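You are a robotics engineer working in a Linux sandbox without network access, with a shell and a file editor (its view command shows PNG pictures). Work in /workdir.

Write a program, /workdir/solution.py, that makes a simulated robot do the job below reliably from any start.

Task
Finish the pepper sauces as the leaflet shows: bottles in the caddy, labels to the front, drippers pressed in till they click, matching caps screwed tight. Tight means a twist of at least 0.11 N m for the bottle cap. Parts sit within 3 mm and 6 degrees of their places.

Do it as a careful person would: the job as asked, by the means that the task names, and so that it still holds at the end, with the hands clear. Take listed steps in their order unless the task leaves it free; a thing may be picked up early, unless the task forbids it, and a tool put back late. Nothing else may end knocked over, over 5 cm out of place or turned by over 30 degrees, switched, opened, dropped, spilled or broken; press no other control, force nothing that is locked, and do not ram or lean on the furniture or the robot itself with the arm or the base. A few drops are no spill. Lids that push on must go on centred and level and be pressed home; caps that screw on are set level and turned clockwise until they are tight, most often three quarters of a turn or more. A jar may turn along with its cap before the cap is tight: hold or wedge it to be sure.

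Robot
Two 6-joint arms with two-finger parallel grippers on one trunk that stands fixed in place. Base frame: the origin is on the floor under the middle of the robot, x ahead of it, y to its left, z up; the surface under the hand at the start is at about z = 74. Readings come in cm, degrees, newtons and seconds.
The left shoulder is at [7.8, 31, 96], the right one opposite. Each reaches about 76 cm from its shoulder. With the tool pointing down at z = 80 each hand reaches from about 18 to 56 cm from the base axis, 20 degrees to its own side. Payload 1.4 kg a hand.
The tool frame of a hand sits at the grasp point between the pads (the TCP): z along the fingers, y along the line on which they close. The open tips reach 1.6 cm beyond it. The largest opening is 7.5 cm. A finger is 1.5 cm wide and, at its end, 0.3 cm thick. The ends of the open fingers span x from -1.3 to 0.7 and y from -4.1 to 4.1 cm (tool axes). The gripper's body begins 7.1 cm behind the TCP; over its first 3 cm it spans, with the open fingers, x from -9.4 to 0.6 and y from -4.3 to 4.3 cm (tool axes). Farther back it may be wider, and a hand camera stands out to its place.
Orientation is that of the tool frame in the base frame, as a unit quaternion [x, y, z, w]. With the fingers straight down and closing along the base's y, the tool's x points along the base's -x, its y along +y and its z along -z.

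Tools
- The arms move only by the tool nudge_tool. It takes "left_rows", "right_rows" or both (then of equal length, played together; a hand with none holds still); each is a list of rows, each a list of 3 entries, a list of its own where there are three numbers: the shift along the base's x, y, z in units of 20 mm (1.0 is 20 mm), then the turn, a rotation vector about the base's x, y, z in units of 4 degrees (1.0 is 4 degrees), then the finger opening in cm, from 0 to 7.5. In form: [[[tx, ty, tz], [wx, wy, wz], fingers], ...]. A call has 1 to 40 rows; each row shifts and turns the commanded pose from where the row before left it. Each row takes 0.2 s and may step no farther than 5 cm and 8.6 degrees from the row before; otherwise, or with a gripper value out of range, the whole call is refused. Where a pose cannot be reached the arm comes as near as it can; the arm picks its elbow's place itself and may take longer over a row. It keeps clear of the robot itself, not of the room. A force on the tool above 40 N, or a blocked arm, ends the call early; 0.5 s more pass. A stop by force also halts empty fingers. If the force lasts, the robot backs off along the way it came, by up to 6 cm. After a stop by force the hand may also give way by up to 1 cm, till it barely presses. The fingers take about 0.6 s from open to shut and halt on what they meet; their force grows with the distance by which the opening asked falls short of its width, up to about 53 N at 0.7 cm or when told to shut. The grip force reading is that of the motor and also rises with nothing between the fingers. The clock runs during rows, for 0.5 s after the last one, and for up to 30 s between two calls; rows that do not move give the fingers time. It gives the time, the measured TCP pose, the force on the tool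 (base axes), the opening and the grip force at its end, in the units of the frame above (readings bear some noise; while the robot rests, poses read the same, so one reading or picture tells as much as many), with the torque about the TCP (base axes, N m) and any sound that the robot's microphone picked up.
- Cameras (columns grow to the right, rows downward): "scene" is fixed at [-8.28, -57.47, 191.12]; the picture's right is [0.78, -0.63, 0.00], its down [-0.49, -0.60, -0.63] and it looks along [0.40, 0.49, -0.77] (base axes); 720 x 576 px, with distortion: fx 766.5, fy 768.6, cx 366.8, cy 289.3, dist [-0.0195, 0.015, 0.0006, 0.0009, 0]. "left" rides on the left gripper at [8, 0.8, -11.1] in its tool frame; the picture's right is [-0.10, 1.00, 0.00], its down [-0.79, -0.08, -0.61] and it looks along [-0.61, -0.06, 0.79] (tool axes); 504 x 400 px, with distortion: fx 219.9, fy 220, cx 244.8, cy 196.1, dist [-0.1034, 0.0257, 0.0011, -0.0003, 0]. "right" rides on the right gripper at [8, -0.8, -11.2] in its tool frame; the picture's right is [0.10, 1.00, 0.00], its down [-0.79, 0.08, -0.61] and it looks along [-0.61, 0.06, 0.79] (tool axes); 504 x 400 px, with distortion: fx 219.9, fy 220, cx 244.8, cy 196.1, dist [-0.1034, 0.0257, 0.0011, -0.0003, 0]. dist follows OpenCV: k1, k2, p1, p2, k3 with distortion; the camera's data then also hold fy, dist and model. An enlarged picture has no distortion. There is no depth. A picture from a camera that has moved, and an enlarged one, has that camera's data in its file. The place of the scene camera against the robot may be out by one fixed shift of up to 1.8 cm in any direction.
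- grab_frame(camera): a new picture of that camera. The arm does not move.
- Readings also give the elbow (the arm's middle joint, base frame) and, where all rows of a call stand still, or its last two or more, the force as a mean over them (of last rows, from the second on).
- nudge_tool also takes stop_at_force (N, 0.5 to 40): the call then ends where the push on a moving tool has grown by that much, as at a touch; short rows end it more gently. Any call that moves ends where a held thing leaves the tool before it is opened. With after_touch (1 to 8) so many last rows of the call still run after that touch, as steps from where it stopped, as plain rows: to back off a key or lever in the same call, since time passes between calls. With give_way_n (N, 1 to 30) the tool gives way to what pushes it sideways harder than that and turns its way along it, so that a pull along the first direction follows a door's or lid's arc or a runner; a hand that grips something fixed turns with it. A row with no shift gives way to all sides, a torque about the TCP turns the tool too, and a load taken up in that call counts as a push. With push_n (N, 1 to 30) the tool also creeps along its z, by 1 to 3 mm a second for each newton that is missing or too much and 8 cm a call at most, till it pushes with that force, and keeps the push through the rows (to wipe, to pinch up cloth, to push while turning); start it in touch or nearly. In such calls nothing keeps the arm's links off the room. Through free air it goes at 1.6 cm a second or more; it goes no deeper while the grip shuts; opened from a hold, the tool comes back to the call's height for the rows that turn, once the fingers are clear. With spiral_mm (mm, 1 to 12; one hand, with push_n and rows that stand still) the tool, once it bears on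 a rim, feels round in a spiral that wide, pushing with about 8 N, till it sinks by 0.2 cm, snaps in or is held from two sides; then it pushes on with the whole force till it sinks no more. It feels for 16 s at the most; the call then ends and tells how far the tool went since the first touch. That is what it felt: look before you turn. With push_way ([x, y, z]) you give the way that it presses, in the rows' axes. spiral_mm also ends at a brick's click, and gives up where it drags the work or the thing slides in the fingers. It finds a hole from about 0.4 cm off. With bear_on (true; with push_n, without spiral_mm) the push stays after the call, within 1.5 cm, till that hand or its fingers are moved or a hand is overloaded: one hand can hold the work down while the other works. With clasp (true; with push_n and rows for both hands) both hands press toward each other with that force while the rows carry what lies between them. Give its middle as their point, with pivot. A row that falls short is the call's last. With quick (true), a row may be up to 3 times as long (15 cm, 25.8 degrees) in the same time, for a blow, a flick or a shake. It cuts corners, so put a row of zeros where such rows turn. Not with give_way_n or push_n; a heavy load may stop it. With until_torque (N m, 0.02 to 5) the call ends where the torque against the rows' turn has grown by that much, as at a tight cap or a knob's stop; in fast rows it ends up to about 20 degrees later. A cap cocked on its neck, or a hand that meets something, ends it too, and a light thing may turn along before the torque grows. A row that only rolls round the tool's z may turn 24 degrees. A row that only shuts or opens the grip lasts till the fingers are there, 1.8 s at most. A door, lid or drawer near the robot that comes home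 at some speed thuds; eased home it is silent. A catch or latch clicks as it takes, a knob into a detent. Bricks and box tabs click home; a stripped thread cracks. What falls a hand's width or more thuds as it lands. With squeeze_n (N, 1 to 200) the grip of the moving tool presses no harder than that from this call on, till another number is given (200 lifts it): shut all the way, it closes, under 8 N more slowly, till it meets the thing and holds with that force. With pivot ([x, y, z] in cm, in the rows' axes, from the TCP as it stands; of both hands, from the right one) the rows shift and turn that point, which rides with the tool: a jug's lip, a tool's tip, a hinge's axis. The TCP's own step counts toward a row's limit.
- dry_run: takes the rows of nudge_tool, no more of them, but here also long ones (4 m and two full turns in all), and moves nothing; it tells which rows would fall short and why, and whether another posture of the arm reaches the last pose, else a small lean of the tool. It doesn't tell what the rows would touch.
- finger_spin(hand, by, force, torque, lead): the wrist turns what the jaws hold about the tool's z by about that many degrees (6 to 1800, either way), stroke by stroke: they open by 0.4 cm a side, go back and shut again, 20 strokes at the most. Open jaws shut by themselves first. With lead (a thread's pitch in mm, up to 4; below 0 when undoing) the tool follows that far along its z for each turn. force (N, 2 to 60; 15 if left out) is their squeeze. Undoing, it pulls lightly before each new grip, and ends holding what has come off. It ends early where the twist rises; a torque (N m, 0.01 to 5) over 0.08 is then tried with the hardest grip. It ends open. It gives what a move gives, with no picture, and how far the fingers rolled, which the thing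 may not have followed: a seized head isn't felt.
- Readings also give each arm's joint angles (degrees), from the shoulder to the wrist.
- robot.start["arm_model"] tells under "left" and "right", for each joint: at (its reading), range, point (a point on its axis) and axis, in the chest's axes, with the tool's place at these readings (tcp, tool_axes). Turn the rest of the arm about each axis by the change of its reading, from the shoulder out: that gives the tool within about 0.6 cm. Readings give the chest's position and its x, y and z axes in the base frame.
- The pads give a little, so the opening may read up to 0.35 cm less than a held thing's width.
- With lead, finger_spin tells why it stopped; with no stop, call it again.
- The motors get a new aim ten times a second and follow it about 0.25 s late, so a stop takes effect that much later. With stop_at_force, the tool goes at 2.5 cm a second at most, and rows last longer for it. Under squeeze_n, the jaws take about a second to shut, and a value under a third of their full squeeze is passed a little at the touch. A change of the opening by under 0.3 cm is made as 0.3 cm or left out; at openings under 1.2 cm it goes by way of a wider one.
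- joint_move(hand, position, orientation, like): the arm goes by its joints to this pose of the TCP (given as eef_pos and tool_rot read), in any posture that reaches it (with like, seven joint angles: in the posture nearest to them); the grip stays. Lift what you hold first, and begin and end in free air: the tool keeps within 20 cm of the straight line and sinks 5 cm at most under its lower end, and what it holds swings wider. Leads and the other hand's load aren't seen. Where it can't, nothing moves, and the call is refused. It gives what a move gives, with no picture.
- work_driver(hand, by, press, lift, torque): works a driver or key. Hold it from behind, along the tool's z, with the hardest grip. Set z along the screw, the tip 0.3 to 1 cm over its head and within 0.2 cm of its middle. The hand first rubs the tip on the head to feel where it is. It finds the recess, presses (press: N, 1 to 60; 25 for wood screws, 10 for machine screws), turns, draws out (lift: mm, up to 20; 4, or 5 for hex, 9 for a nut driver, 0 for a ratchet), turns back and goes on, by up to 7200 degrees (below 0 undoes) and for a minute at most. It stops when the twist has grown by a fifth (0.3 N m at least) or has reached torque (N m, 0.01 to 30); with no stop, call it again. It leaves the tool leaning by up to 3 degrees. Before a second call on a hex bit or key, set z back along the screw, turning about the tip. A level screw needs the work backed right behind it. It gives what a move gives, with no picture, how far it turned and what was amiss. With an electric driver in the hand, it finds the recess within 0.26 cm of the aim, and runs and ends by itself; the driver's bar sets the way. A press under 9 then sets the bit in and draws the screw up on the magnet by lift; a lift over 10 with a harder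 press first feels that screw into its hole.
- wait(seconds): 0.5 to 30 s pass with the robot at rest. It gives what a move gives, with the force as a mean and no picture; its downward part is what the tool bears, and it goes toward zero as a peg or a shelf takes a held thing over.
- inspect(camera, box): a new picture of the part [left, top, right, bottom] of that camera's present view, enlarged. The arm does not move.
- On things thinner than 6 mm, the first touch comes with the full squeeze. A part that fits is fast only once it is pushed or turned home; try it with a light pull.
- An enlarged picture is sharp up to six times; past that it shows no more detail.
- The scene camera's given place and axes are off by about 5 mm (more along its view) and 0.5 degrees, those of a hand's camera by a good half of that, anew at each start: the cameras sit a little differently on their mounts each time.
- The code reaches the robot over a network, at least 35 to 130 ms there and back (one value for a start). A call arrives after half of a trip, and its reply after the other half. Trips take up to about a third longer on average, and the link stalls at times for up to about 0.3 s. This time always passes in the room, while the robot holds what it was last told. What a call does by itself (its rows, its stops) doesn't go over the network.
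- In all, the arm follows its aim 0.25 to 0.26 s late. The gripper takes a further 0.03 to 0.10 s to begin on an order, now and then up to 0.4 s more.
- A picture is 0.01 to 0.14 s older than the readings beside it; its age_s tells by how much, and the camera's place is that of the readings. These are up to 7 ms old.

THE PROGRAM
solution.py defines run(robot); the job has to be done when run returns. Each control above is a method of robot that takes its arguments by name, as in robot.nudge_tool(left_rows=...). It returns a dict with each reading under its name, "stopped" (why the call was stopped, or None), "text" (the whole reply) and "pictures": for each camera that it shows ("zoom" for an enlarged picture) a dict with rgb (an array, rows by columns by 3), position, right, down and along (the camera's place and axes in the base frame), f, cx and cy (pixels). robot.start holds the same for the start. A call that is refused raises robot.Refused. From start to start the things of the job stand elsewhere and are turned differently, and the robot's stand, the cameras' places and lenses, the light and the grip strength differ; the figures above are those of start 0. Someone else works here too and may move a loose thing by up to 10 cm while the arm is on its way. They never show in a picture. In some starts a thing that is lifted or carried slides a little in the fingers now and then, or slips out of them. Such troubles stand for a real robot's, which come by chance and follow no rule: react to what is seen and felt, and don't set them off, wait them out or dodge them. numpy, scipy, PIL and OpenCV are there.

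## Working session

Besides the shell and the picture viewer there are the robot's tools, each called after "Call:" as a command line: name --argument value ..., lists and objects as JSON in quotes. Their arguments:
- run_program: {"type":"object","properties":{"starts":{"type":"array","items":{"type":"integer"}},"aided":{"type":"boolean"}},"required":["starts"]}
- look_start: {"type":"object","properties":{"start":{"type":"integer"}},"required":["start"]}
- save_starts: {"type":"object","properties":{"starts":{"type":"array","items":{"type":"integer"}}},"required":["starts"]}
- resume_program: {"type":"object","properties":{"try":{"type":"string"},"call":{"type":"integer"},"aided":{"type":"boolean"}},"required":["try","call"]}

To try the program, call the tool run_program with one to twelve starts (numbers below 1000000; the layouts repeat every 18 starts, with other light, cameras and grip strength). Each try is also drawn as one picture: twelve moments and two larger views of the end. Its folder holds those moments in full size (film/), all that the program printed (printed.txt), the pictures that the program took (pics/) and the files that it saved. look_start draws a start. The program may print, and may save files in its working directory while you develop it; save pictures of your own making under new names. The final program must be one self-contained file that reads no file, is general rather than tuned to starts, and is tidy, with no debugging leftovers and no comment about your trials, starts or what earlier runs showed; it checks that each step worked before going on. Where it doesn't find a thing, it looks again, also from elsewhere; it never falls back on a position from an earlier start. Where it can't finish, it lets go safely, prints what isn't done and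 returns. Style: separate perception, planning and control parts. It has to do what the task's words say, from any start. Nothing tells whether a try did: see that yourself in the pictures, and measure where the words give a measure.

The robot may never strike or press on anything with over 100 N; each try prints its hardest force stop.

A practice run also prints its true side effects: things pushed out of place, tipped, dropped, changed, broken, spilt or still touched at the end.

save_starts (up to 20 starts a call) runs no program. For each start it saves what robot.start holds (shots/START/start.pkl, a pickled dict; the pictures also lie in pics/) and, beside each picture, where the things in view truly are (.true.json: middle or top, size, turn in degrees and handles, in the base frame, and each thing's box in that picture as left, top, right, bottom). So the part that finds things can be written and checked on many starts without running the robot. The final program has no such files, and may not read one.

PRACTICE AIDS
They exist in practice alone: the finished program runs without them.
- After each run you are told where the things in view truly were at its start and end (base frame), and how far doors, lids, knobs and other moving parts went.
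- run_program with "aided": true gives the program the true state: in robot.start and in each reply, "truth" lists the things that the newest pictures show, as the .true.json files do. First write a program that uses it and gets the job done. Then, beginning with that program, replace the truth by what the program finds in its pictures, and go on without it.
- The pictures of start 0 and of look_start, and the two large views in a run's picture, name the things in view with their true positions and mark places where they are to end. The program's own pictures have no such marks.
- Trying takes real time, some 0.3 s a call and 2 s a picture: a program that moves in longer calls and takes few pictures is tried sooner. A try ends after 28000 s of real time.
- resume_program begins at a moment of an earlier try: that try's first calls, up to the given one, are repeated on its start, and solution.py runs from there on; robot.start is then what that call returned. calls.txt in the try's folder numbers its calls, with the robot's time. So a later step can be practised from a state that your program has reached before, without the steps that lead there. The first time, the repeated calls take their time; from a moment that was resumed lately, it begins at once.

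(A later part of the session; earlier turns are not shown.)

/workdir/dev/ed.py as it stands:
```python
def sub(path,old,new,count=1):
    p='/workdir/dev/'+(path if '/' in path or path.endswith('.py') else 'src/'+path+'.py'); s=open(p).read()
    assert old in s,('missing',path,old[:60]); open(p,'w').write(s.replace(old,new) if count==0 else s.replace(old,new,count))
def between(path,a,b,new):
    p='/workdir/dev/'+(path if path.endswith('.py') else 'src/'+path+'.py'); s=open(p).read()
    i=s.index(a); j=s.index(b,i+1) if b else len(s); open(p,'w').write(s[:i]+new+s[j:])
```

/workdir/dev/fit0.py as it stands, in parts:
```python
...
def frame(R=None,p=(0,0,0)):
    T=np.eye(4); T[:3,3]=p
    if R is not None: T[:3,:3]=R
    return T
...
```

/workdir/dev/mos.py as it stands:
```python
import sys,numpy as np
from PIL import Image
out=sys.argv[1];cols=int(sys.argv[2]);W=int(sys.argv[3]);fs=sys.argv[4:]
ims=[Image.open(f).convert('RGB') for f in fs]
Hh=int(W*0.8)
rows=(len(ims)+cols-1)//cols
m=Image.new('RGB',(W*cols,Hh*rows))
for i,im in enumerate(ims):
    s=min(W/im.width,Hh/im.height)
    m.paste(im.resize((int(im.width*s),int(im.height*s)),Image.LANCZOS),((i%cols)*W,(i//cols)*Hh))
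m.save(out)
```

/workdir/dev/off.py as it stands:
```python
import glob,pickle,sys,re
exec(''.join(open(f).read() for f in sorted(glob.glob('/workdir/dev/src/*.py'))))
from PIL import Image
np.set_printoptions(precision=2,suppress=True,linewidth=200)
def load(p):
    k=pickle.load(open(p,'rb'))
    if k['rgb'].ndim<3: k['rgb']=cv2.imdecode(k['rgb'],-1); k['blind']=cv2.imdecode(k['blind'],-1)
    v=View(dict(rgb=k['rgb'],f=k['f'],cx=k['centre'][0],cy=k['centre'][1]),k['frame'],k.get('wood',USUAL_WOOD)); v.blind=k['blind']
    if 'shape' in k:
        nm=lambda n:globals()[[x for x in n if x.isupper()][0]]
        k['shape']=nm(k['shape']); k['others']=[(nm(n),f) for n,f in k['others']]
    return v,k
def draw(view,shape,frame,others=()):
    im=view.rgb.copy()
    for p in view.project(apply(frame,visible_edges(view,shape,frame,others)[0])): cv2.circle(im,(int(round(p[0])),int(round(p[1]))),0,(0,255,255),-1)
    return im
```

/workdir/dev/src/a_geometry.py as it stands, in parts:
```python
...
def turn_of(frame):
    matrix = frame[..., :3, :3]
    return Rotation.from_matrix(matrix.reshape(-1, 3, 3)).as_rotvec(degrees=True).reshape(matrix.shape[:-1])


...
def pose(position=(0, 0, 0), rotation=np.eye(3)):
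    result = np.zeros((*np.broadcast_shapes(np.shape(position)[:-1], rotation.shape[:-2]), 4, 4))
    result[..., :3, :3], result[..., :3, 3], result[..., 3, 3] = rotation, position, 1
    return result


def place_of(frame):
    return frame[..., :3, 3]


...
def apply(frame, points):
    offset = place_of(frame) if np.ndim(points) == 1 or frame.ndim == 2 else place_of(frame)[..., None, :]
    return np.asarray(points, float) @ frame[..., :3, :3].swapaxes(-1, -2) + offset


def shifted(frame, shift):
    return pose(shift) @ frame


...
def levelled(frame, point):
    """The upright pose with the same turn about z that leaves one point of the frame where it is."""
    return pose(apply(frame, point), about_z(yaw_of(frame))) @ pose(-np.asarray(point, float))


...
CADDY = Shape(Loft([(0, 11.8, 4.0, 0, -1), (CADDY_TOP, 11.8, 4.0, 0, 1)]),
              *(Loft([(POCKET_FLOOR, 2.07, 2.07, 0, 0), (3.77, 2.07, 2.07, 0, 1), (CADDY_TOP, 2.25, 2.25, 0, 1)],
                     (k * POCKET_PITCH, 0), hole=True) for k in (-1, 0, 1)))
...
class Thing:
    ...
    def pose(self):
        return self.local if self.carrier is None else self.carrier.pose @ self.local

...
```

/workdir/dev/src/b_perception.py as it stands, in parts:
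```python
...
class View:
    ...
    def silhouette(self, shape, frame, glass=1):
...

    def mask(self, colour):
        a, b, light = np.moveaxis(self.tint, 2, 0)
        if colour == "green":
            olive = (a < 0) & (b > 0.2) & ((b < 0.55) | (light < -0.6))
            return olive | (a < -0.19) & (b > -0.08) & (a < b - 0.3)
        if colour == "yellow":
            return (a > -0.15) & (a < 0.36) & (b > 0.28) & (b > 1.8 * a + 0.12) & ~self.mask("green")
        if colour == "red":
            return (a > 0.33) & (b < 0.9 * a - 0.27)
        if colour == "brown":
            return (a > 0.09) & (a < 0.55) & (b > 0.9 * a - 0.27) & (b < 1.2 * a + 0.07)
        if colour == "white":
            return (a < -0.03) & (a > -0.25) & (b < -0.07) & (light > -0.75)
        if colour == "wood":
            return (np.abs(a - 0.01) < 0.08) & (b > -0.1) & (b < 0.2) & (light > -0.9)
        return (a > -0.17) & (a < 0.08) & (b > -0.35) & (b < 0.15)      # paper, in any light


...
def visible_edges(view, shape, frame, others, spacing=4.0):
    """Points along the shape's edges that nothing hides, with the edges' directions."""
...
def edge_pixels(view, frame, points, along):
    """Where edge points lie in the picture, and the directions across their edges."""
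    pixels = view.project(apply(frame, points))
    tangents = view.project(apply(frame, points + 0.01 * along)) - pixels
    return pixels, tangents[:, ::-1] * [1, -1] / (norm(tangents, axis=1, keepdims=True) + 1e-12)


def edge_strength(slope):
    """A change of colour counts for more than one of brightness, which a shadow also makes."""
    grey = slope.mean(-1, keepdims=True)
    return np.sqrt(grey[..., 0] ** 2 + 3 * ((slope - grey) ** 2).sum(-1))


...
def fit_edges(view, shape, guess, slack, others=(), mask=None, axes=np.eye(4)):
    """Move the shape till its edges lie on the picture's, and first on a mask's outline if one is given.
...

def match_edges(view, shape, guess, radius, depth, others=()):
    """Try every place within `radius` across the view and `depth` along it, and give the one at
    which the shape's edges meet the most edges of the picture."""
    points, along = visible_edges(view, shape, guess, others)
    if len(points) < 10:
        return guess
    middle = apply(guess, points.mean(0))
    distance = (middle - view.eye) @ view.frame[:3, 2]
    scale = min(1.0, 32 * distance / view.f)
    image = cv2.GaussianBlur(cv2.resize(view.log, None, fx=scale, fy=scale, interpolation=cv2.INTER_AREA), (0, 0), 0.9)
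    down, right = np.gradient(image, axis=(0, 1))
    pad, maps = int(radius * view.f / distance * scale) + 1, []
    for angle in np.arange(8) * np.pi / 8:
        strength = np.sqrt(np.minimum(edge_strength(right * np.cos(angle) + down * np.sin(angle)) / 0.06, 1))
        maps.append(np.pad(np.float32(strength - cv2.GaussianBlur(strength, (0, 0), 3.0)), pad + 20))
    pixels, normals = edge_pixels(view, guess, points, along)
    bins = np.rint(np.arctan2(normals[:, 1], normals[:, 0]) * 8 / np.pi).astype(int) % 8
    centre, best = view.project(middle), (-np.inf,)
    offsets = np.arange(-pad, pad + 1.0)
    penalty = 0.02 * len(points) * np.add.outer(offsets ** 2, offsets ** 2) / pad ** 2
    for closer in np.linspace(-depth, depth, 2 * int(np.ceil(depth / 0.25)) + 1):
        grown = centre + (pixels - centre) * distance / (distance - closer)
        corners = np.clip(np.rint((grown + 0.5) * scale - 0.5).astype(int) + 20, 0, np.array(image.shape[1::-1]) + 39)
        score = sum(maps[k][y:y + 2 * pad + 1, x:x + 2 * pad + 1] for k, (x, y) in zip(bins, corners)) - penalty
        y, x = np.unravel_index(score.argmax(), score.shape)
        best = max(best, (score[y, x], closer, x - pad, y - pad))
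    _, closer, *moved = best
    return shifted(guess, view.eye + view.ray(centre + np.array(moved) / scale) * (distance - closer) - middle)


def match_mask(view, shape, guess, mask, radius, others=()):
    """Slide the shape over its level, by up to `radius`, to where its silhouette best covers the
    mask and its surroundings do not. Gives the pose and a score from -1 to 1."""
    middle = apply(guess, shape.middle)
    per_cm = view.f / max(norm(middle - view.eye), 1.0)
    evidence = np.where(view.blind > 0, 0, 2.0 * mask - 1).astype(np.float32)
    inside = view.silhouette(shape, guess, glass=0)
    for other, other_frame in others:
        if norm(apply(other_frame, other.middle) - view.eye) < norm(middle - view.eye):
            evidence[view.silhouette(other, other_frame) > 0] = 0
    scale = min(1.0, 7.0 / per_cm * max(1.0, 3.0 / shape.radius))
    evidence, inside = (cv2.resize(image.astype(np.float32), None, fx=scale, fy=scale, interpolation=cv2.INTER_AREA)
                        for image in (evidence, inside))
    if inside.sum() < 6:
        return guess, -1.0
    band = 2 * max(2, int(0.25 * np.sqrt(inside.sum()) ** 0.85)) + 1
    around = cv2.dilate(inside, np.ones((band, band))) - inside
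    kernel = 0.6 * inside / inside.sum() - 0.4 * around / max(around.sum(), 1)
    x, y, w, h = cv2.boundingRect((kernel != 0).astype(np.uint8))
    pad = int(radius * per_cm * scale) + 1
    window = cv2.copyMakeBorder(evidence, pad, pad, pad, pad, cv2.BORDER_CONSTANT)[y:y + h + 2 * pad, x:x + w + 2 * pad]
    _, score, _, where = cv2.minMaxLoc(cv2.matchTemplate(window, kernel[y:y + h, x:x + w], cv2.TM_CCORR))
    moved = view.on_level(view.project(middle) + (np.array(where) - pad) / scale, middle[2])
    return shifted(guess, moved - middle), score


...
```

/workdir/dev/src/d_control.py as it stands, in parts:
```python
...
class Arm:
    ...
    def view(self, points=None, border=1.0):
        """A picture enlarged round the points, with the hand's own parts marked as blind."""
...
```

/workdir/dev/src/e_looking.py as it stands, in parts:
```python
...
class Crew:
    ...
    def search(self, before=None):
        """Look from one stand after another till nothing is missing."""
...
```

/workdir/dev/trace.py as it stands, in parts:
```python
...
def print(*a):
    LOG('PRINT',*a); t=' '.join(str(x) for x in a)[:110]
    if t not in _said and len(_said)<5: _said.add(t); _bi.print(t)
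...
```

View /tmp/m.png

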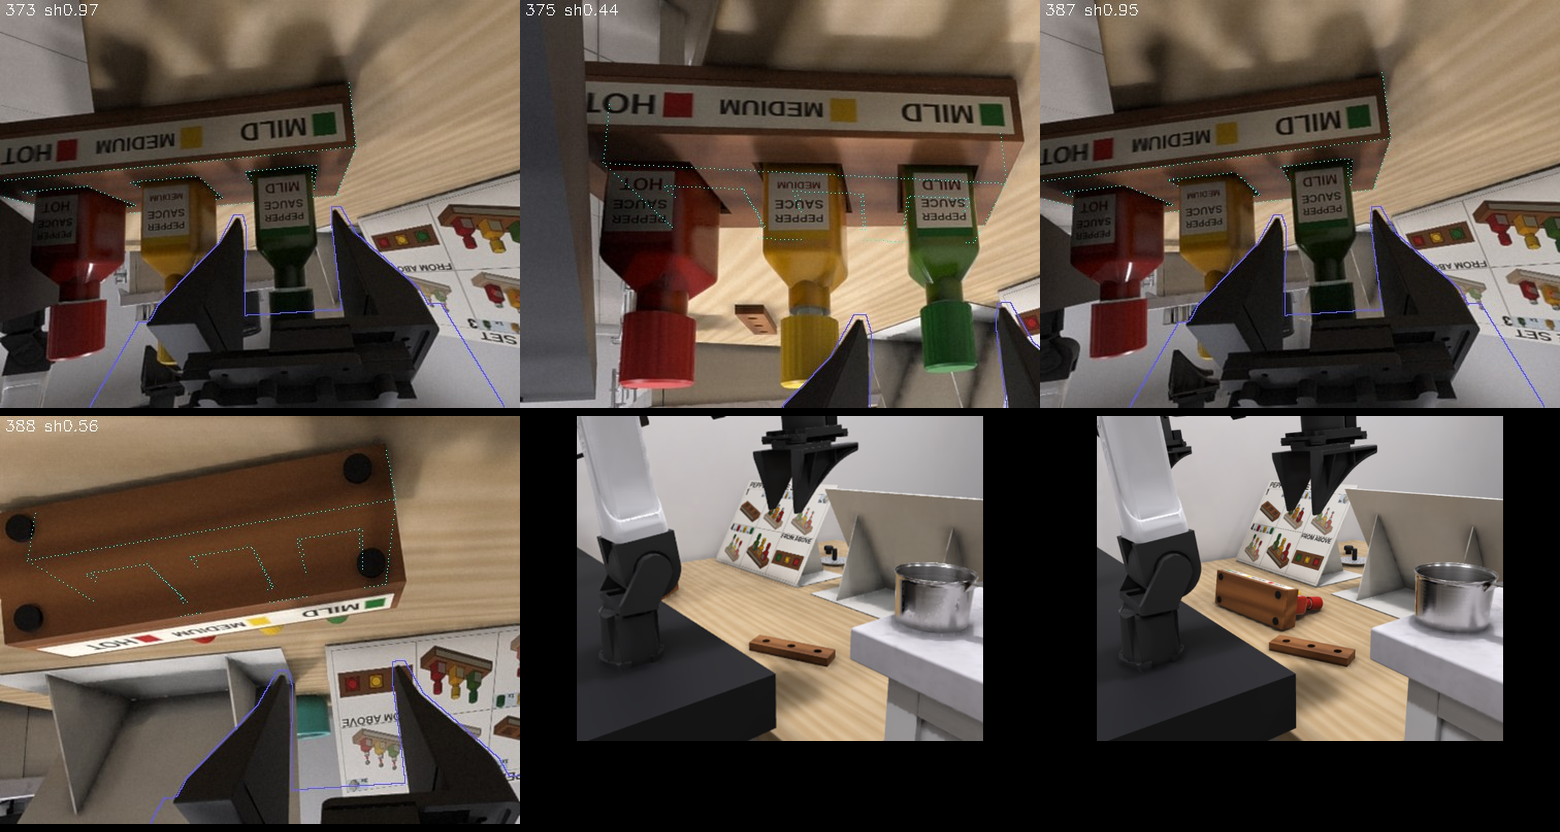

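```bash
cd /workdir/dev; ls ../runs/026_start36/pics | head -50 | tr '\n' ' '; python3 - <<'E'
import pickle,numpy as np
print(pickle.load(open('edge.pkl','rb')))
E
for s in 36 37 38 40 70; do grep "survey edge" ../runs/026_start$s/log.txt; done; cat plan.py
```

```text
000_left.json 000_left.png 000_right.json 000_right.png 000_scene.json 000_scene.png 004_zoom.json 004_zoom.png 005_zoom.json 005_zoom.png 007_zoom.json 007_zoom.png 008_zoom.json 008_zoom.png 009_zoom.json 009_zoom.png 010_zoom.json 010_zoom.png 011_zoom.json 011_zoom.png 012_zoom.json 012_zoom.png 013_zoom.json 013_zoom.png 014_zoom.json 014_zoom.png 015_zoom.json 015_zoom.png 016_zoom.json 016_zoom.png 017_zoom.json 017_zoom.png 019_zoom.json 019_zoom.png 020_zoom.json 020_zoom.png 021_zoom.json 021_zoom.png 022_zoom.json 022_zoom.png 023_zoom.json 023_zoom.png 024_zoom.json 024_zoom.png 027_zoom.json 027_zoom.png 029_zoom.json 029_zoom.png 032_zoom.json 032_zoom.png {0: np.float64(29.0), 1: np.float64(28.5), 2: np.float64(19.0), 3: np.float64(24.5), 4: np.float64(20.5), 5: np.float64(29.5), 6: np.float64(20.0), 7: np.float64(27.0), 8: np.float64(31.0), 9: np.float64(20.5), 10: np.float64(18.0), 11: np.float64(27.0), 12: np.float64(19.5), 13: np.float64(20.5), 14: np.float64(25.0), 15: np.float64(26.5), 16: np.float64(18.5), 17: np.float64(24.5)}
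[41 54]     survey edge 33.5
[43 51]     survey edge 30.5
[49 62]     survey edge 22.3
[51 64]     survey edge 19.8
[48 64]     survey edge 20.1
# offline: run the job's logic with a perfect arm and perfect perception
import sys,time
exec(open('/workdir/dev/off.py').read())
LAY=pickle.load(open('/workdir/dev/lay.pkl','rb'))
EDGE=pickle.load(open('/workdir/dev/edge.pkl','rb'))
LAY[11].append(dict(name='bottle cap',centre=[45,-32,75.7],yaw=0))
class Ref(Exception): pass
class Rob:
    Refused=Ref
    def __init__(s,n): s.start=pickle.load(open('/workdir/shots/%d/start.pkl'%n,'rb'))
def setj(a,j): a.joints=np.array(j); a.read=a.kinematics.forward(a.joints)[0]
def follow(a,path,free=True,**o):
    if 'stop_at_force' in o and a.load is not None and a.load.shape is DRIPPER: a.snapped=True; return False
    setj(a,path[-1]); N['moves']+=1; N['rows']+=len(path); return True
def jog(a,step,free=True,**o): setj(a,a.joints+step); return True
def roll(a,angle,step=8,**o):
    j=a.joints+angle*np.eye(6)[ROLL]*-a.kinematics.axes[ROLL,2]
    if abs(j[5])>a.kinematics.high[5]: print('ROLL LIMIT',j[5])
    setj(a,j)
    if 'until_torque' in o: N['turn']+=angle
    a.twist=0.3 if N['turn']>720 and 'until_torque' in o else 0
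    if a.twist: N['turn']=0
def grip(a,opening,squeeze=None):
    a.opening=a.width=float(opening)
    if opening==0: a.width=N['want']
    return a.width
Arm.follow,Arm.jog,Arm.roll,Arm.grip=follow,jog,roll,grip
Arm.relax=lambda a:None; Arm.view=lambda a,*x:None; Arm.calibrate=lambda a:True
def measure(c,arm,thing,*a,**k):
    for r in c.scene.things:
        if r.seated and r.base is thing: r.local=r.seat
    return True
Crew.measure=measure; Crew.close_up=lambda *a,**k:True
def wrapf(cls,name,pre=None,post=None):
    f=getattr(cls,name)
    def g(s,*a,**k):
        if pre: pre(s,*a,**k)
        r=f(s,*a,**k)
        if post: post(s,r,*a,**k)
        return r
    setattr(cls,name,g)
def pre_app(s,arm,thing,grip,grasp):
    N['want']=grip.width; T=thing.pose@grasp
    N['log'].append('%s%s t%.0f w%.0f r%.0f'%(arm.side[0].upper(),''.join(w[0] for w in thing.name.split()),tilt_of(T),arm.kinematics.twist(T),arm.kinematics.distance(place_of(T))) if thing.shape is not DRIPPER else arm.side[0].upper()+'d t%.0f'%tilt_of(T))
wrapf(Job,'approach',pre_app)
wrapf(Job,'put_down',lambda s,*a:N['log'].append('DOWN'))
wrapf(Job,'slide',None,lambda s,r,T:N['log'].append('SLIDE>%.0f,%.0f,%.0f s%.1f'%(*place_of(T)[:2],yaw_of(T),s.planner.strain(T)) if r else '-'))
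def post_st(s,r,cap): N['want']=2.9; N['log'].append(r and '%s%.0f'%(r[0].side[0],r[1]-r[2]) or 'NOSTROKE')
wrapf(Planner,'stroke',None,post_st)
def survey(c):
    sc=c.scene; L=N['lay']; g=lambda n:[t for t in L if n in t['name']]
    P=lambda t:upright(t['centre'],t['yaw'])
    sc.caddy.put(P(g('caddy')[0])); sc.caddy.faces[0]=1
    for col,t in zip(COLOURS,g('sauce bottle')): sc.bottles[col].put(P(t)); sc.bottles[col].faces[0]=1
    for col,t in zip(COLOURS,g('cap')): sc.caps[col].put(P(t))
    d=[t for t in L if t['name']=='dripper']; sc.rest.put(upright(np.mean([t['centre'] for t in d],0),d[0]['yaw']))
    sc.near_edge=min(min(apply(t.pose,t.shape.foot)[:,0].min() for t in sc.loose())-1,EDGE[n%18]+1.5)
    c.space.fence()
    for a in c.arms: c.travel(a,a.parking)
Crew.survey=survey
def lay(n):
    import copy
    L=copy.deepcopy(LAY[n%18])
    if n>=18:
        r=np.random.default_rng(n); b=[t for t in L if 'sauce bottle' in t['name']]
        cs=[t['centre'] for t in b]
        for t,k in zip(b,r.permutation(3)): t['yaw']=r.uniform(-180,180); t['centre']=cs[k]
    return L
for n in map(int,sys.argv[1:]):
    N=dict(moves=0,rows=0,turn=0,log=[],lay=lay(n)); t0=time.time(); msgs=[]
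    _p=print; print=lambda *a:msgs.append(str(a[-1]))
    try: und=Job(Rob(n%18)).do()
    except Exception as e: und=[1]; msgs.append(repr(e))
    print=_p
    print(n,'OK' if not und else 'FAIL %d'%len(und),'%.0fs'%(time.time()-t0),'|'.join(k if c==1 else '%s*%d'%(k,c) for k,c in((k,len(list(g))) for k,g in itertools.groupby(N['log']))),sorted(set(msgs)),flush=True)
```

```bash
cd /workdir/dev; python3 mos.py /tmp/m.png 3 520 ../runs/026_start36/pics/041_zoom.png ../runs/026_start38/pics/049_zoom.png ../runs/026_start40/pics/051_zoom.png ../runs/026_start36/pics/000_scene.png ../runs/026_start38/pics/000_scene.png ../runs/026_start40/pics/000_scene.png
```

```text
Traceback (most recent call last):
  File "/workdir/dev/mos.py", line 4, in <module>
    ims=[Image.open(f).convert('RGB') for f in fs]
         ~~~~~~~~~~^^^
FileNotFoundError: [Errno 2] No such file or directory: '../runs/026_start38/pics/049_zoom.png'
```

View /tmp/m.png

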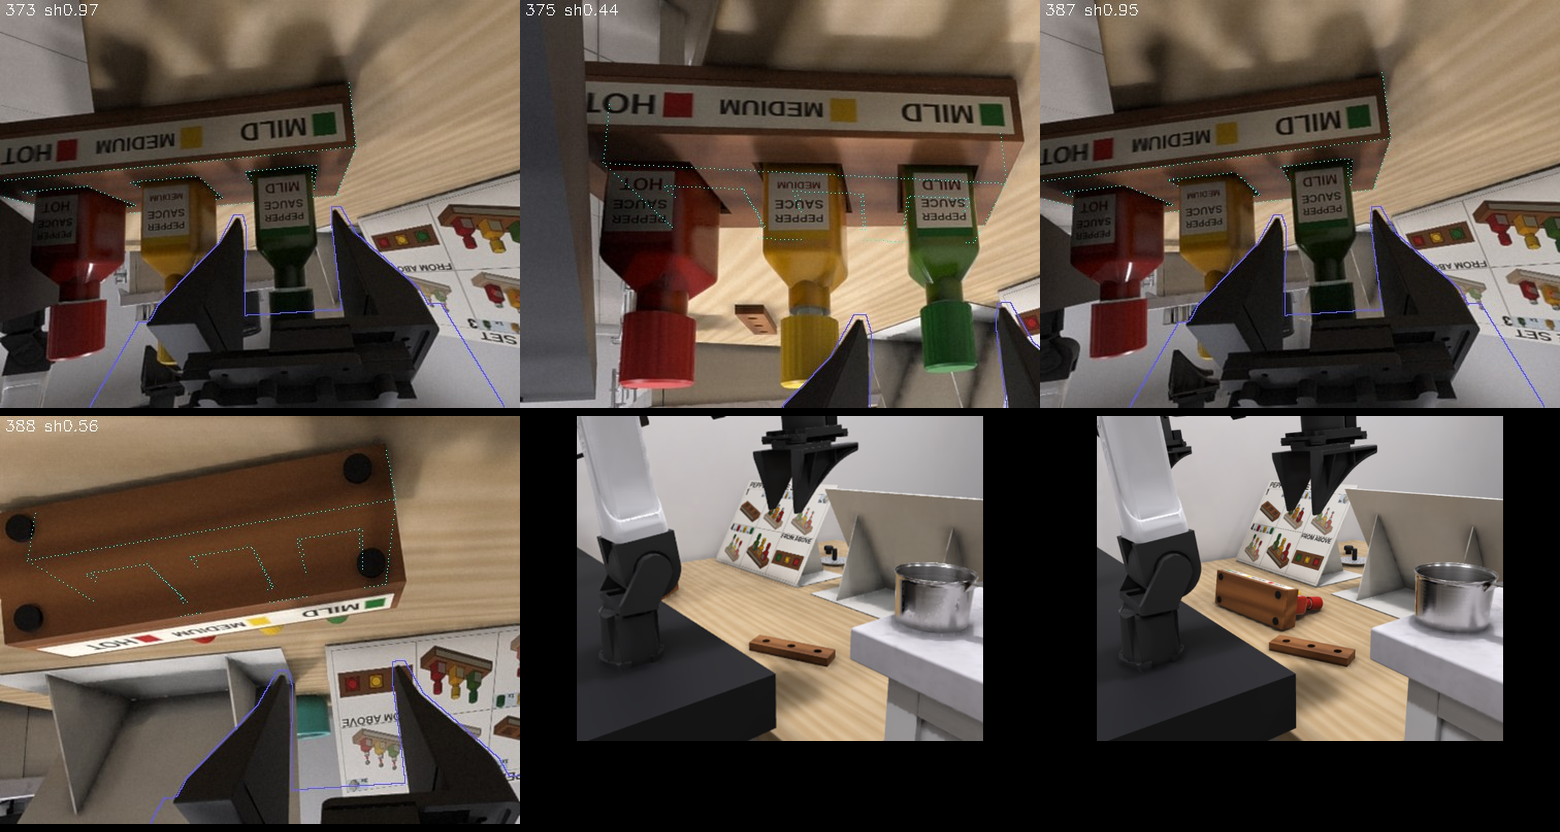

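```bash
cd /workdir/dev; for s in 36:41 38:49 40:51; do R=../runs/026_start${s%:*}; n=$(head -${s#*:} $R/calls.txt | grep -c inspect); echo $n $(ls $R/pics/*zoom.png | sed -n ${n}p); done > /tmp/l.txt; cat /tmp/l.txt; python3 mos.py /tmp/m.png 3 520 $(awk '{print $2}' /tmp/l.txt) ../runs/026_start36/pics/000_scene.png ../runs/026_start38/pics/000_scene.png ../runs/026_start40/pics/000_scene.png
```

```text
28 ../runs/026_start36/pics/048_zoom.png
33 ../runs/026_start38/pics/058_zoom.png
35 ../runs/026_start40/pics/060_zoom.png
```

View /tmp/m.png

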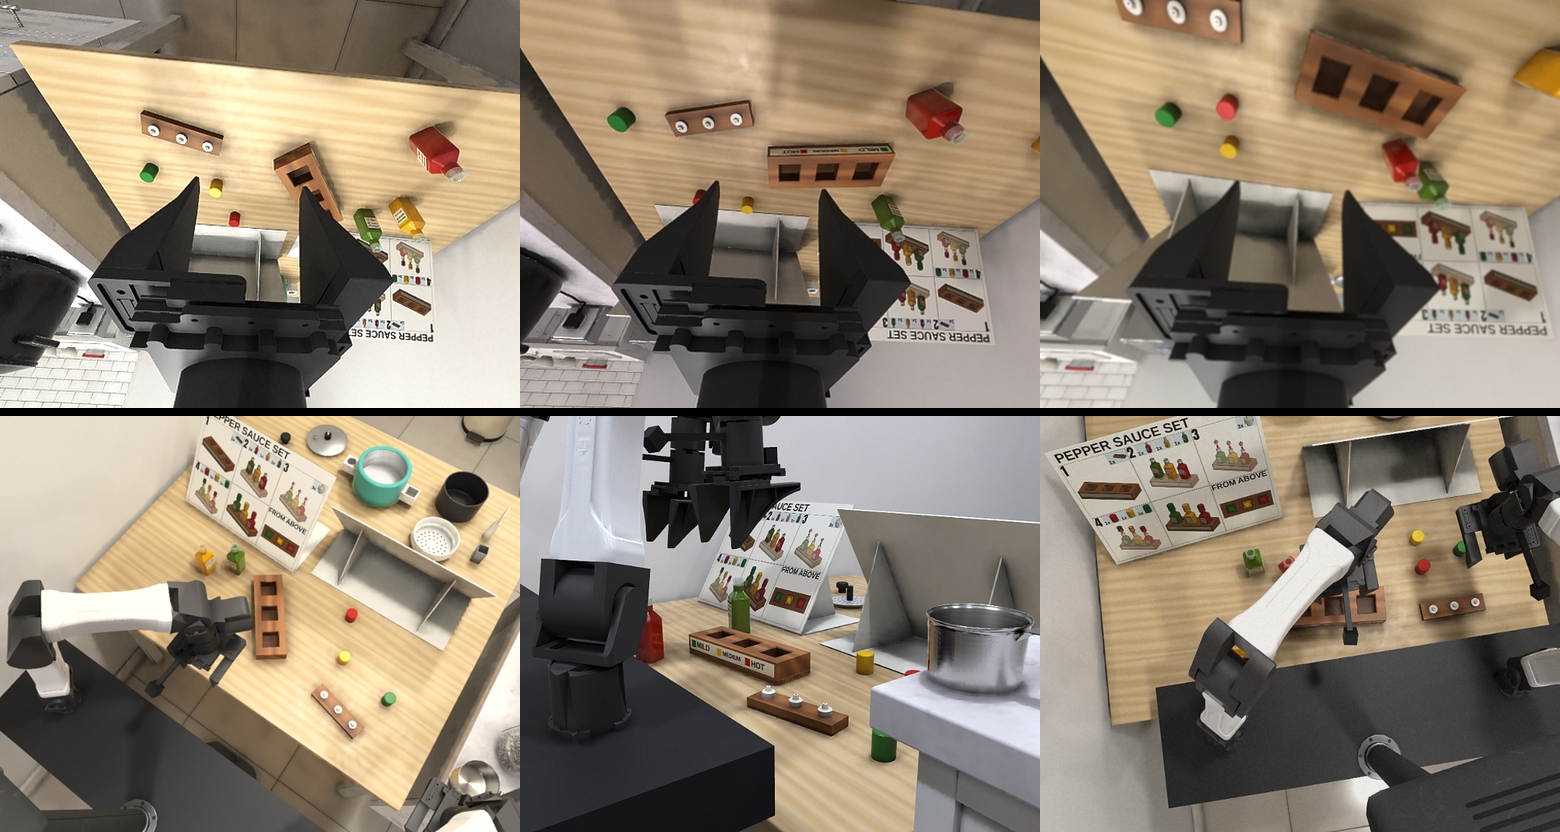

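```bash
cd /workdir/dev; cat > stats.py <<'E'
import re,sys,glob,collections,numpy as np
D=collections.defaultdict(list)
for f in sys.argv[1:]:
    for l in open(f+'/log.txt'):
        if ' tighten ' in l and 0: break
        m=re.search(r'examine . (\w+ )?(bottle|cap|caddy|rest) r([\d.]+) sc ([-\d.]+) sh ([\d.]+) n (\d+)',l)
        if m and float(m[3])<4.5: D['ex '+m[2]].append((float(m[5]),float(m[4]),int(m[6])))
        m=re.search(r'close (\w+ )?(bottle|cap|dripper) (held)? \w+ sh ([\d.]+) n (\d+)',l)
        if m: D['cl %s %s'%(m[2],m[3])].append((float(m[4]),1,int(m[5])))
for k,v in sorted(D.items()):
    v=np.array(v); q=[1,5,10,25,50]
    print('%-18s n=%4d'%(k,len(v)),'share',np.percentile(v[:,0],q).round(2),'score',np.percentile(v[:,1],q).round(2),'count',np.percentile(v[:,2],q).round())
E
python3 stats.py ../runs/026_start* ../runs/022_start*; ls ../runs/*/k*.pkl | wc -l; du -sh ../runs; df -h /workdir | tail -1
```

```text
2036
1.9G	../runs
/dev/vda        252G  3.4G   78G   5% /Traceback (most recent call last):
  File "/workdir/dev/stats.py", line 4, in <module>
    for l in open(f+'/log.txt'):
             ~~~~^^^^^^^^^^^^^^
FileNotFoundError: [Errno 2] No such file or directory: '../runs/022_start19/log.txt'
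```

```bash
cd /workdir/dev; python3 stats.py $(ls -d ../runs/02[2-6]_start*/log.txt | xargs -n1 dirname)
```

```text
cl bottle None     n= 226 share [0.38 0.54 0.6  0.7  0.83] score [1. 1. 1. 1. 1.] count [ 20.  76. 113. 141. 225.]
cl bottle held     n= 174 share [0.68 0.75 0.79 0.88 0.93] score [1. 1. 1. 1. 1.] count [ 91. 116. 121. 149. 163.]
cl cap None        n= 258 share [0.13 0.2  0.28 0.82 0.93] score [1. 1. 1. 1. 1.] count [ 39.  59.  88. 257. 309.]
cl cap held        n= 121 share [0.43 0.61 0.68 0.92 0.97] score [1. 1. 1. 1. 1.] count [ 52.  70.  84. 118. 140.]
cl dripper None    n=  83 share [0.87 0.88 0.89 0.91 0.92] score [1. 1. 1. 1. 1.] count [145. 151. 173. 244. 264.]
cl dripper held    n= 131 share [0.84 0.86 0.86 0.88 0.89] score [1. 1. 1. 1. 1.] count [132. 142. 151. 158. 177.]
ex bottle          n= 210 share [0.36 0.63 0.75 0.85 0.89] score [0.46 0.89 0.91 0.94 0.98] count [ 46. 128. 146. 156. 196.]
ex caddy           n= 490 share [0.36 0.45 0.51 0.81 0.89] score [0.25 0.5  0.64 0.85 0.99] count [ 61. 103. 125. 169. 237.]
ex cap             n=  93 share [0.22 0.37 0.84 0.89 0.95] score [0.53 0.64 0.9  0.99 1.  ] count [ 19.  48. 104. 136. 148.]
ex rest            n=  74 share [0.3  0.54 0.77 0.98 0.99] score [0.48 0.55 0.95 0.98 0.99] count [ 25.  51.  54. 117. 150.]
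```

```bash
cd /workdir/dev; cp -r src src_old4; cat > /tmp/e1.py <<'E'
exec(open('/workdir/dev/ed.py').read())
between('b_perception','def match_edges(','def match_mask(','''def match_edges(view, shape, guess, radius, depth, others=()):
    """Try every place within `radius` across the view and `depth` along it, and give the one at
    which the shape's edges meet the most edges of the picture."""
    points, along = visible_edges(view, shape, guess, others)
    if len(points) < 10:
        return guess
    local, normals = apply(inv(view.frame) @ guess, points), edge_pixels(view, guess, points, along)[1]
    middle = np.median(local, 0)
    scale = min(1.0, 30 * middle[2] / view.f / max(radius, 0.9))
    image = cv2.GaussianBlur(cv2.resize(view.log, None, fx=scale, fy=scale, interpolation=cv2.INTER_AREA), (0, 0), 0.9)
    down, right = np.gradient(image, axis=(0, 1))
    maps = [np.sqrt(np.minimum(edge_strength(right * np.cos(angle) + down * np.sin(angle)) / 0.06, 1))
            for angle in np.arange(8) * np.pi / 8]
    maps = np.array([np.pad(strength - cv2.GaussianBlur(strength, (0, 0), 3.0), 1) for strength in maps], np.float32)
    bins = np.rint(np.arctan2(normals[:, 1], normals[:, 0]) * 8 / np.pi).astype(int) % 8
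    across, best = np.linspace(-radius, radius, 2 * int(radius * view.f * scale / middle[2]) + 3), (-np.inf,)
    for farther in np.linspace(-depth, depth, 2 * int(np.ceil(depth / 0.2)) + 1):
        shift = middle * farther / middle[2]
        moved = (local + shift)[:, None]
        pixels = view.f * (moved[..., :2] + across[:, None]) / np.maximum(moved[..., 2:], 0.5) + view.centre
        x, y = np.moveaxis(np.clip(np.rint((pixels + 0.5) * scale + 0.5).astype(int), 0, np.array(maps.shape[:0:-1]) - 1), -1, 0)
        score = maps[bins[:, None, None], y[:, :, None], x[:, None, :]].mean(0) - 0.02 * np.add.outer(across ** 2, across ** 2) / radius ** 2
        row, column = np.unravel_index(score.argmax(), score.shape)
        best = max(best, (score[row, column], *(shift + [across[column], across[row], 0])))
    return shifted(guess, view.frame[:3, :3] @ best[1:])


''')
E
cat ed.py; python3 /tmp/e1.py; cat > t_me.py <<'E'
exec(open('/workdir/dev/off.py').read())
import time
new=match_edges
src=open('/workdir/dev/src_old4/b_perception.py').read(); exec(src[src.index('def match_edges('):src.index('def match_mask(')]); old=match_edges
fs=sorted(glob.glob('../runs/026*/k*.pkl')); rng=np.random.default_rng(0); res={}
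for f in ['../runs/026_start37/k%04d.pkl'%k for k in (44,46,48,51,53,55)]+list(rng.choice(fs,150)):
    v,k=load(f); sh=k['shape']; nm=[n for n,x in globals().items() if x is sh and n.isupper()][0]
    out=[]
    g=shifted(k['T'],rng.normal(0,0.3,3)); slack=np.array([.4,.4,.4,1,1,1.])
    for m in (old,new):
        t=time.time(); fit=fit_edges(v,sh,m(v,sh,g,1.0,0.8,k['others']),slack,k['others']); out.append((fit.share,time.time()-t,fit))
    res.setdefault(nm,[]).append([out[0][0],out[1][0],out[0][1],out[1][1]])
    if '37/k00' in f and len(res['CADDY'])<7 and nm=='CADDY': print(f[-9:],'%.2f %.2f'%(out[0][0],out[1][0]),place_of(out[0][2].frame-k['T']),place_of(out[1][2].frame-k['T']))
for nm,r in res.items(): r=np.array(r); print(nm,len(r),r.mean(0),'new better',(r[:,1]>r[:,0]+.03).sum(),'worse',(r[:,1]<r[:,0]-.03).sum())
E
python3 t_me.py
```

```text
def sub(path,old,new,count=1):
    p='/workdir/dev/'+(path if '/' in path or path.endswith('.py') else 'src/'+path+'.py'); s=open(p).read()
    assert old in s,('missing',path,old[:60]); open(p,'w').write(s.replace(old,new) if count==0 else s.replace(old,new,count))
def between(path,a,b,new):
    p='/workdir/dev/'+(path if path.endswith('.py') else 'src/'+path+'.py'); s=open(p).read()
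    i=s.index(a); j=s.index(b,i+1) if b else len(s); open(p,'w').write(s[:i]+new+s[j:])
k0044.pkl 0.81 0.84 [-0.17  0.92 -0.01] [-0.04  0.3   0.01]
k0046.pkl 0.82 0.89 [ 0.06 -0.26  0.01] [-0. -0. -0.]
k0048.pkl 0.86 0.88 [ 0.12 -0.52  0.03] [ 0.01 -0.01  0.02]
k0051.pkl 0.91 0.91 [ 0.05 -0.23 -0.03] [-0.   -0.01  0.01]
k0053.pkl 0.85 0.86 [-0. -0.  0.] [-0.    0.01  0.  ]
k0055.pkl 0.84 0.85 [-0.06  0.27 -0.01] [-0.13  0.64 -0.  ]
CADDY 77 [0.79 0.79 0.21 0.22] new better 7 worse 5
CAP 55 [0.83 0.83 0.1  0.14] new better 1 worse 1
BOTTLE 10 [0.86 0.82 0.16 0.18] new better 1 worse 4
DRIPPER 3 [0.94 0.93 0.07 0.1 ] new better 0 worse 0
PLUGGED 10 [0.59 0.56 0.13 0.15] new better 2 worse 2
REST 1 [1.   1.   0.18 0.19] new better 0 worse 0
```

```bash
cd /workdir/dev; cat > /tmp/t.py <<'E'
exec(open('/workdir/dev/off.py').read())
v,k=load('../runs/026_start37/k0055.pkl'); T=k['T']; ims=[v.rgb.copy()]
slack=np.array([1,1,1,2,2,6.])
for s in (0,-0.6,0.6,1.2):
    g=T@pose([s,0,0]); f=fit_edges(v,CADDY,g,slack,k['others']); print(s,f.share,f.count,place_of(inv(T)@f.frame),turn_of(inv(T)@f.frame))
    if s in(0,0.6): ims.append(draw(v,CADDY,f.frame,k['others']))
print(v.rgb.shape,v.f)
h,w=v.rgb.shape[:2]
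Image.fromarray(np.hstack([cv2.resize(((i[:int(h*.5),int(w*.33):int(w*.67)]/255.)**.7*255).astype(np.uint8),None,fx=2.2,fy=2.2) for i in ims])).save('/tmp/m.png')
E
python3 /tmp/t.py
```

```text
0 0.8945147679324894 212 [-0.  0.  0.] [0.06 0.07 0.  ]
-0.6 0.8864628820960698 203 [-0.58 -0.    0.01] [-0.1   0.12 -0.02]
0.6 0.823045267489712 200 [ 0.56 -0.01  0.  ] [-0.25  0.17 -0.03]
1.2 0.8617886178861789 212 [ 1.16 -0.03 -0.01] [-0.55  0.15 -0.04]
(396, 504, 3) 195.3
```

View /tmp/m.png

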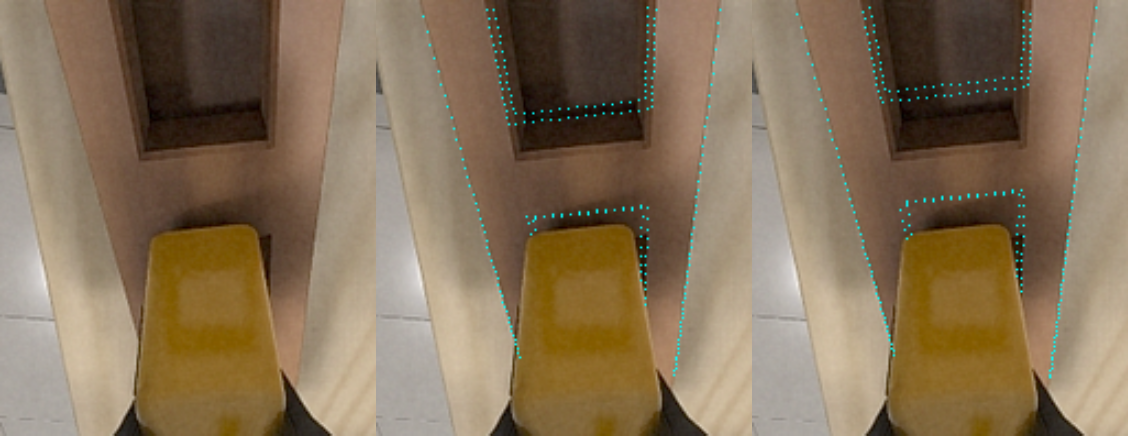

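```bash
cd /workdir/dev; cat > /tmp/t.py <<'E'
exec(open('/workdir/dev/off.py').read())
import time
slack=np.array([1,1,1,2,2,6.])
for n in (44,46,48,51,53,55):
    v,k=load('../runs/026_start37/k%04d.pkl'%n); T=k['T']
    for g,r,d in ((T,2.0,2.0),(levelled(k['guess'],CADDY.middle),2.5,2.5)):
        t=time.time(); m=match_edges(v,CADDY,g,r,d,k['others']); f=fit_edges(v,CADDY,m,slack,k['others']); print(n,r,'%.2f'%f.share,f.count,place_of(inv(T)@m),place_of(inv(T)@f.frame),turn_of(inv(T)@f.frame),'%.2fs'%(time.time()-t))
E
python3 /tmp/t.py
```

```text
44 2.0 0.96 211 [-0.9  -0.01  0.22] [-0.98 -0.01 -0.01] [-0.1  -0.01  0.01] 0.29s
44 2.5 0.96 212 [-0.95 -0.05  0.04] [-0.97  0.01 -0.02] [ 0.08 -0.1   0.02] 0.33s
46 2.0 0.96 221 [-1.11  0.07 -0.13] [-1.04 -0.02  0.  ] [-0.38 -0.02 -0.  ] 0.28s
46 2.5 0.96 222 [-0.94  0.06  0.13] [-1.04 -0.02 -0.  ] [-0.42 -0.11  0.  ] 0.31s
48 2.0 0.88 203 [ 0.08 -0.01  0.22] [-0.01 -0.02  0.02] [-0.42  0.12 -0.02] 0.29s
48 2.5 0.91 182 [-0.69 -0.02  0.23] [-0.74  0.01 -0.02] [ 0.22 -0.14  0.02] 0.28s
51 2.0 0.92 214 [0.08 0.01 0.23] [-0.01  0.    0.01] [ 0.02  0.09 -0.  ] 0.28s
51 2.5 0.91 188 [-0.07 -0.02  0.18] [-0.22 -0.01 -0.04] [-0.22 -0.41  0.  ] 0.28s
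53 2.0 0.98 212 [-1.19  0.01  0.27] [-1.32  0.01  0.05] [ 0.04  0.46 -0.04] 0.27s
53 2.5 0.97 210 [-1.14 -0.01  0.34] [-1.32  0.01  0.05] [ 0.01  0.4  -0.04] 0.30s
55 2.0 0.88 208 [0.09 0.01 0.21] [-0.    0.01  0.  ] [0.15 0.02 0.01] 0.28s
55 2.5 0.92 190 [-0.95  0.04 -0.19] [-0.8  -0.01 -0.01] [-0.27 -0.14 -0.02] 0.30s
```

```bash
cd /workdir/dev; cat > /tmp/e1.py <<'E'
exec(open('/workdir/dev/ed.py').read())
sub('b_perception','''    maps = [np.sqrt(np.minimum(edge_strength(right * np.cos(angle) + down * np.sin(angle)) / 0.06, 1))
            for angle in np.arange(8) * np.pi / 8]
    maps = np.array([np.pad(strength - cv2.GaussianBlur(strength, (0, 0), 3.0), 1) for strength in maps], np.float32)
''','''    maps = [np.sqrt(np.minimum(edge_strength(right * np.cos(angle) + down * np.sin(angle)) / SAT, 1))
            for angle in np.arange(8) * np.pi / 8]
    hidden = view.hidden(shape, guess, [other for other in others if other[0].radius < shape.radius]) * MASK
    shown = cv2.dilate(cv2.resize(np.uint8(hidden), image.shape[1::-1]), np.ones((5, 5))) == 0
    maps = np.array([np.pad((strength - cv2.GaussianBlur(strength, (0, 0), 3.0)) * shown, 1) for strength in maps], np.float32)
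''')
sub('b_perception','''    def mask(self, colour):''','''    def hidden(self, shape, frame, others):
        """Where the hand, or others of the things that stand nearer, hide a shape."""
        hidden, distance = self.blind > 0, norm(apply(frame, shape.middle) - self.eye)
        for other, other_frame in others:
            if norm(apply(other_frame, other.middle) - self.eye) < distance:
                hidden |= self.silhouette(other, other_frame) > 0
        return hidden

    def mask(self, colour):''')
E
python3 /tmp/e1.py; cat > /tmp/t.py <<'E'
exec(open('/workdir/dev/off.py').read())
slack=np.array([1,1,1,2,2,6.])
for SAT,MASK in ((.06,1),(.15,0),(.15,1),(.3,1)):
  o=[]
  for n in (44,46,48,51,53,55):
    v,k=load('../runs/026_start37/k%04d.pkl'%n); T=k['T']
    for g,r,d in ((T,2.0,2.0),(levelled(k['guess'],CADDY.middle),2.5,2.5)):
        m=match_edges(v,CADDY,g,r,d,k['others']); f=fit_edges(v,CADDY,m,slack,k['others']); o.append('%.2f/%.2f'%(f.share,place_of(inv(T)@f.frame)[0]))
  print(SAT,MASK,*o)
E
python3 /tmp/t.py
```

```text
0.06 1 0.89/-0.00 0.96/-0.97 0.96/-1.04 0.96/-1.04 0.88/-0.01 0.94/-1.01 0.88/0.35 0.88/0.36 0.86/0.01 0.97/-1.32 0.88/-0.00 0.88/0.00
0.15 0 0.96/-0.98 0.96/-0.97 0.96/-1.05 0.96/-1.03 0.93/-0.74 0.90/-0.74 0.92/-0.00 0.92/-0.00 0.98/-1.32 0.97/-1.32 0.95/-0.79 0.94/-0.79
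0.15 1 0.96/-0.98 0.96/-0.97 0.96/-1.05 0.96/-1.03 0.88/-0.01 0.94/-1.01 0.92/-0.00 0.92/-0.00 0.85/0.00 0.97/-1.32 0.89/-0.00 0.87/0.00
0.3 1 0.96/-0.98 0.95/-0.97 0.96/-1.05 0.96/-1.04 0.88/-0.01 0.94/-1.01 0.92/-0.00 0.95/-1.00 0.98/-1.32 0.90/-0.26 0.89/-0.00 0.98/-1.08
```

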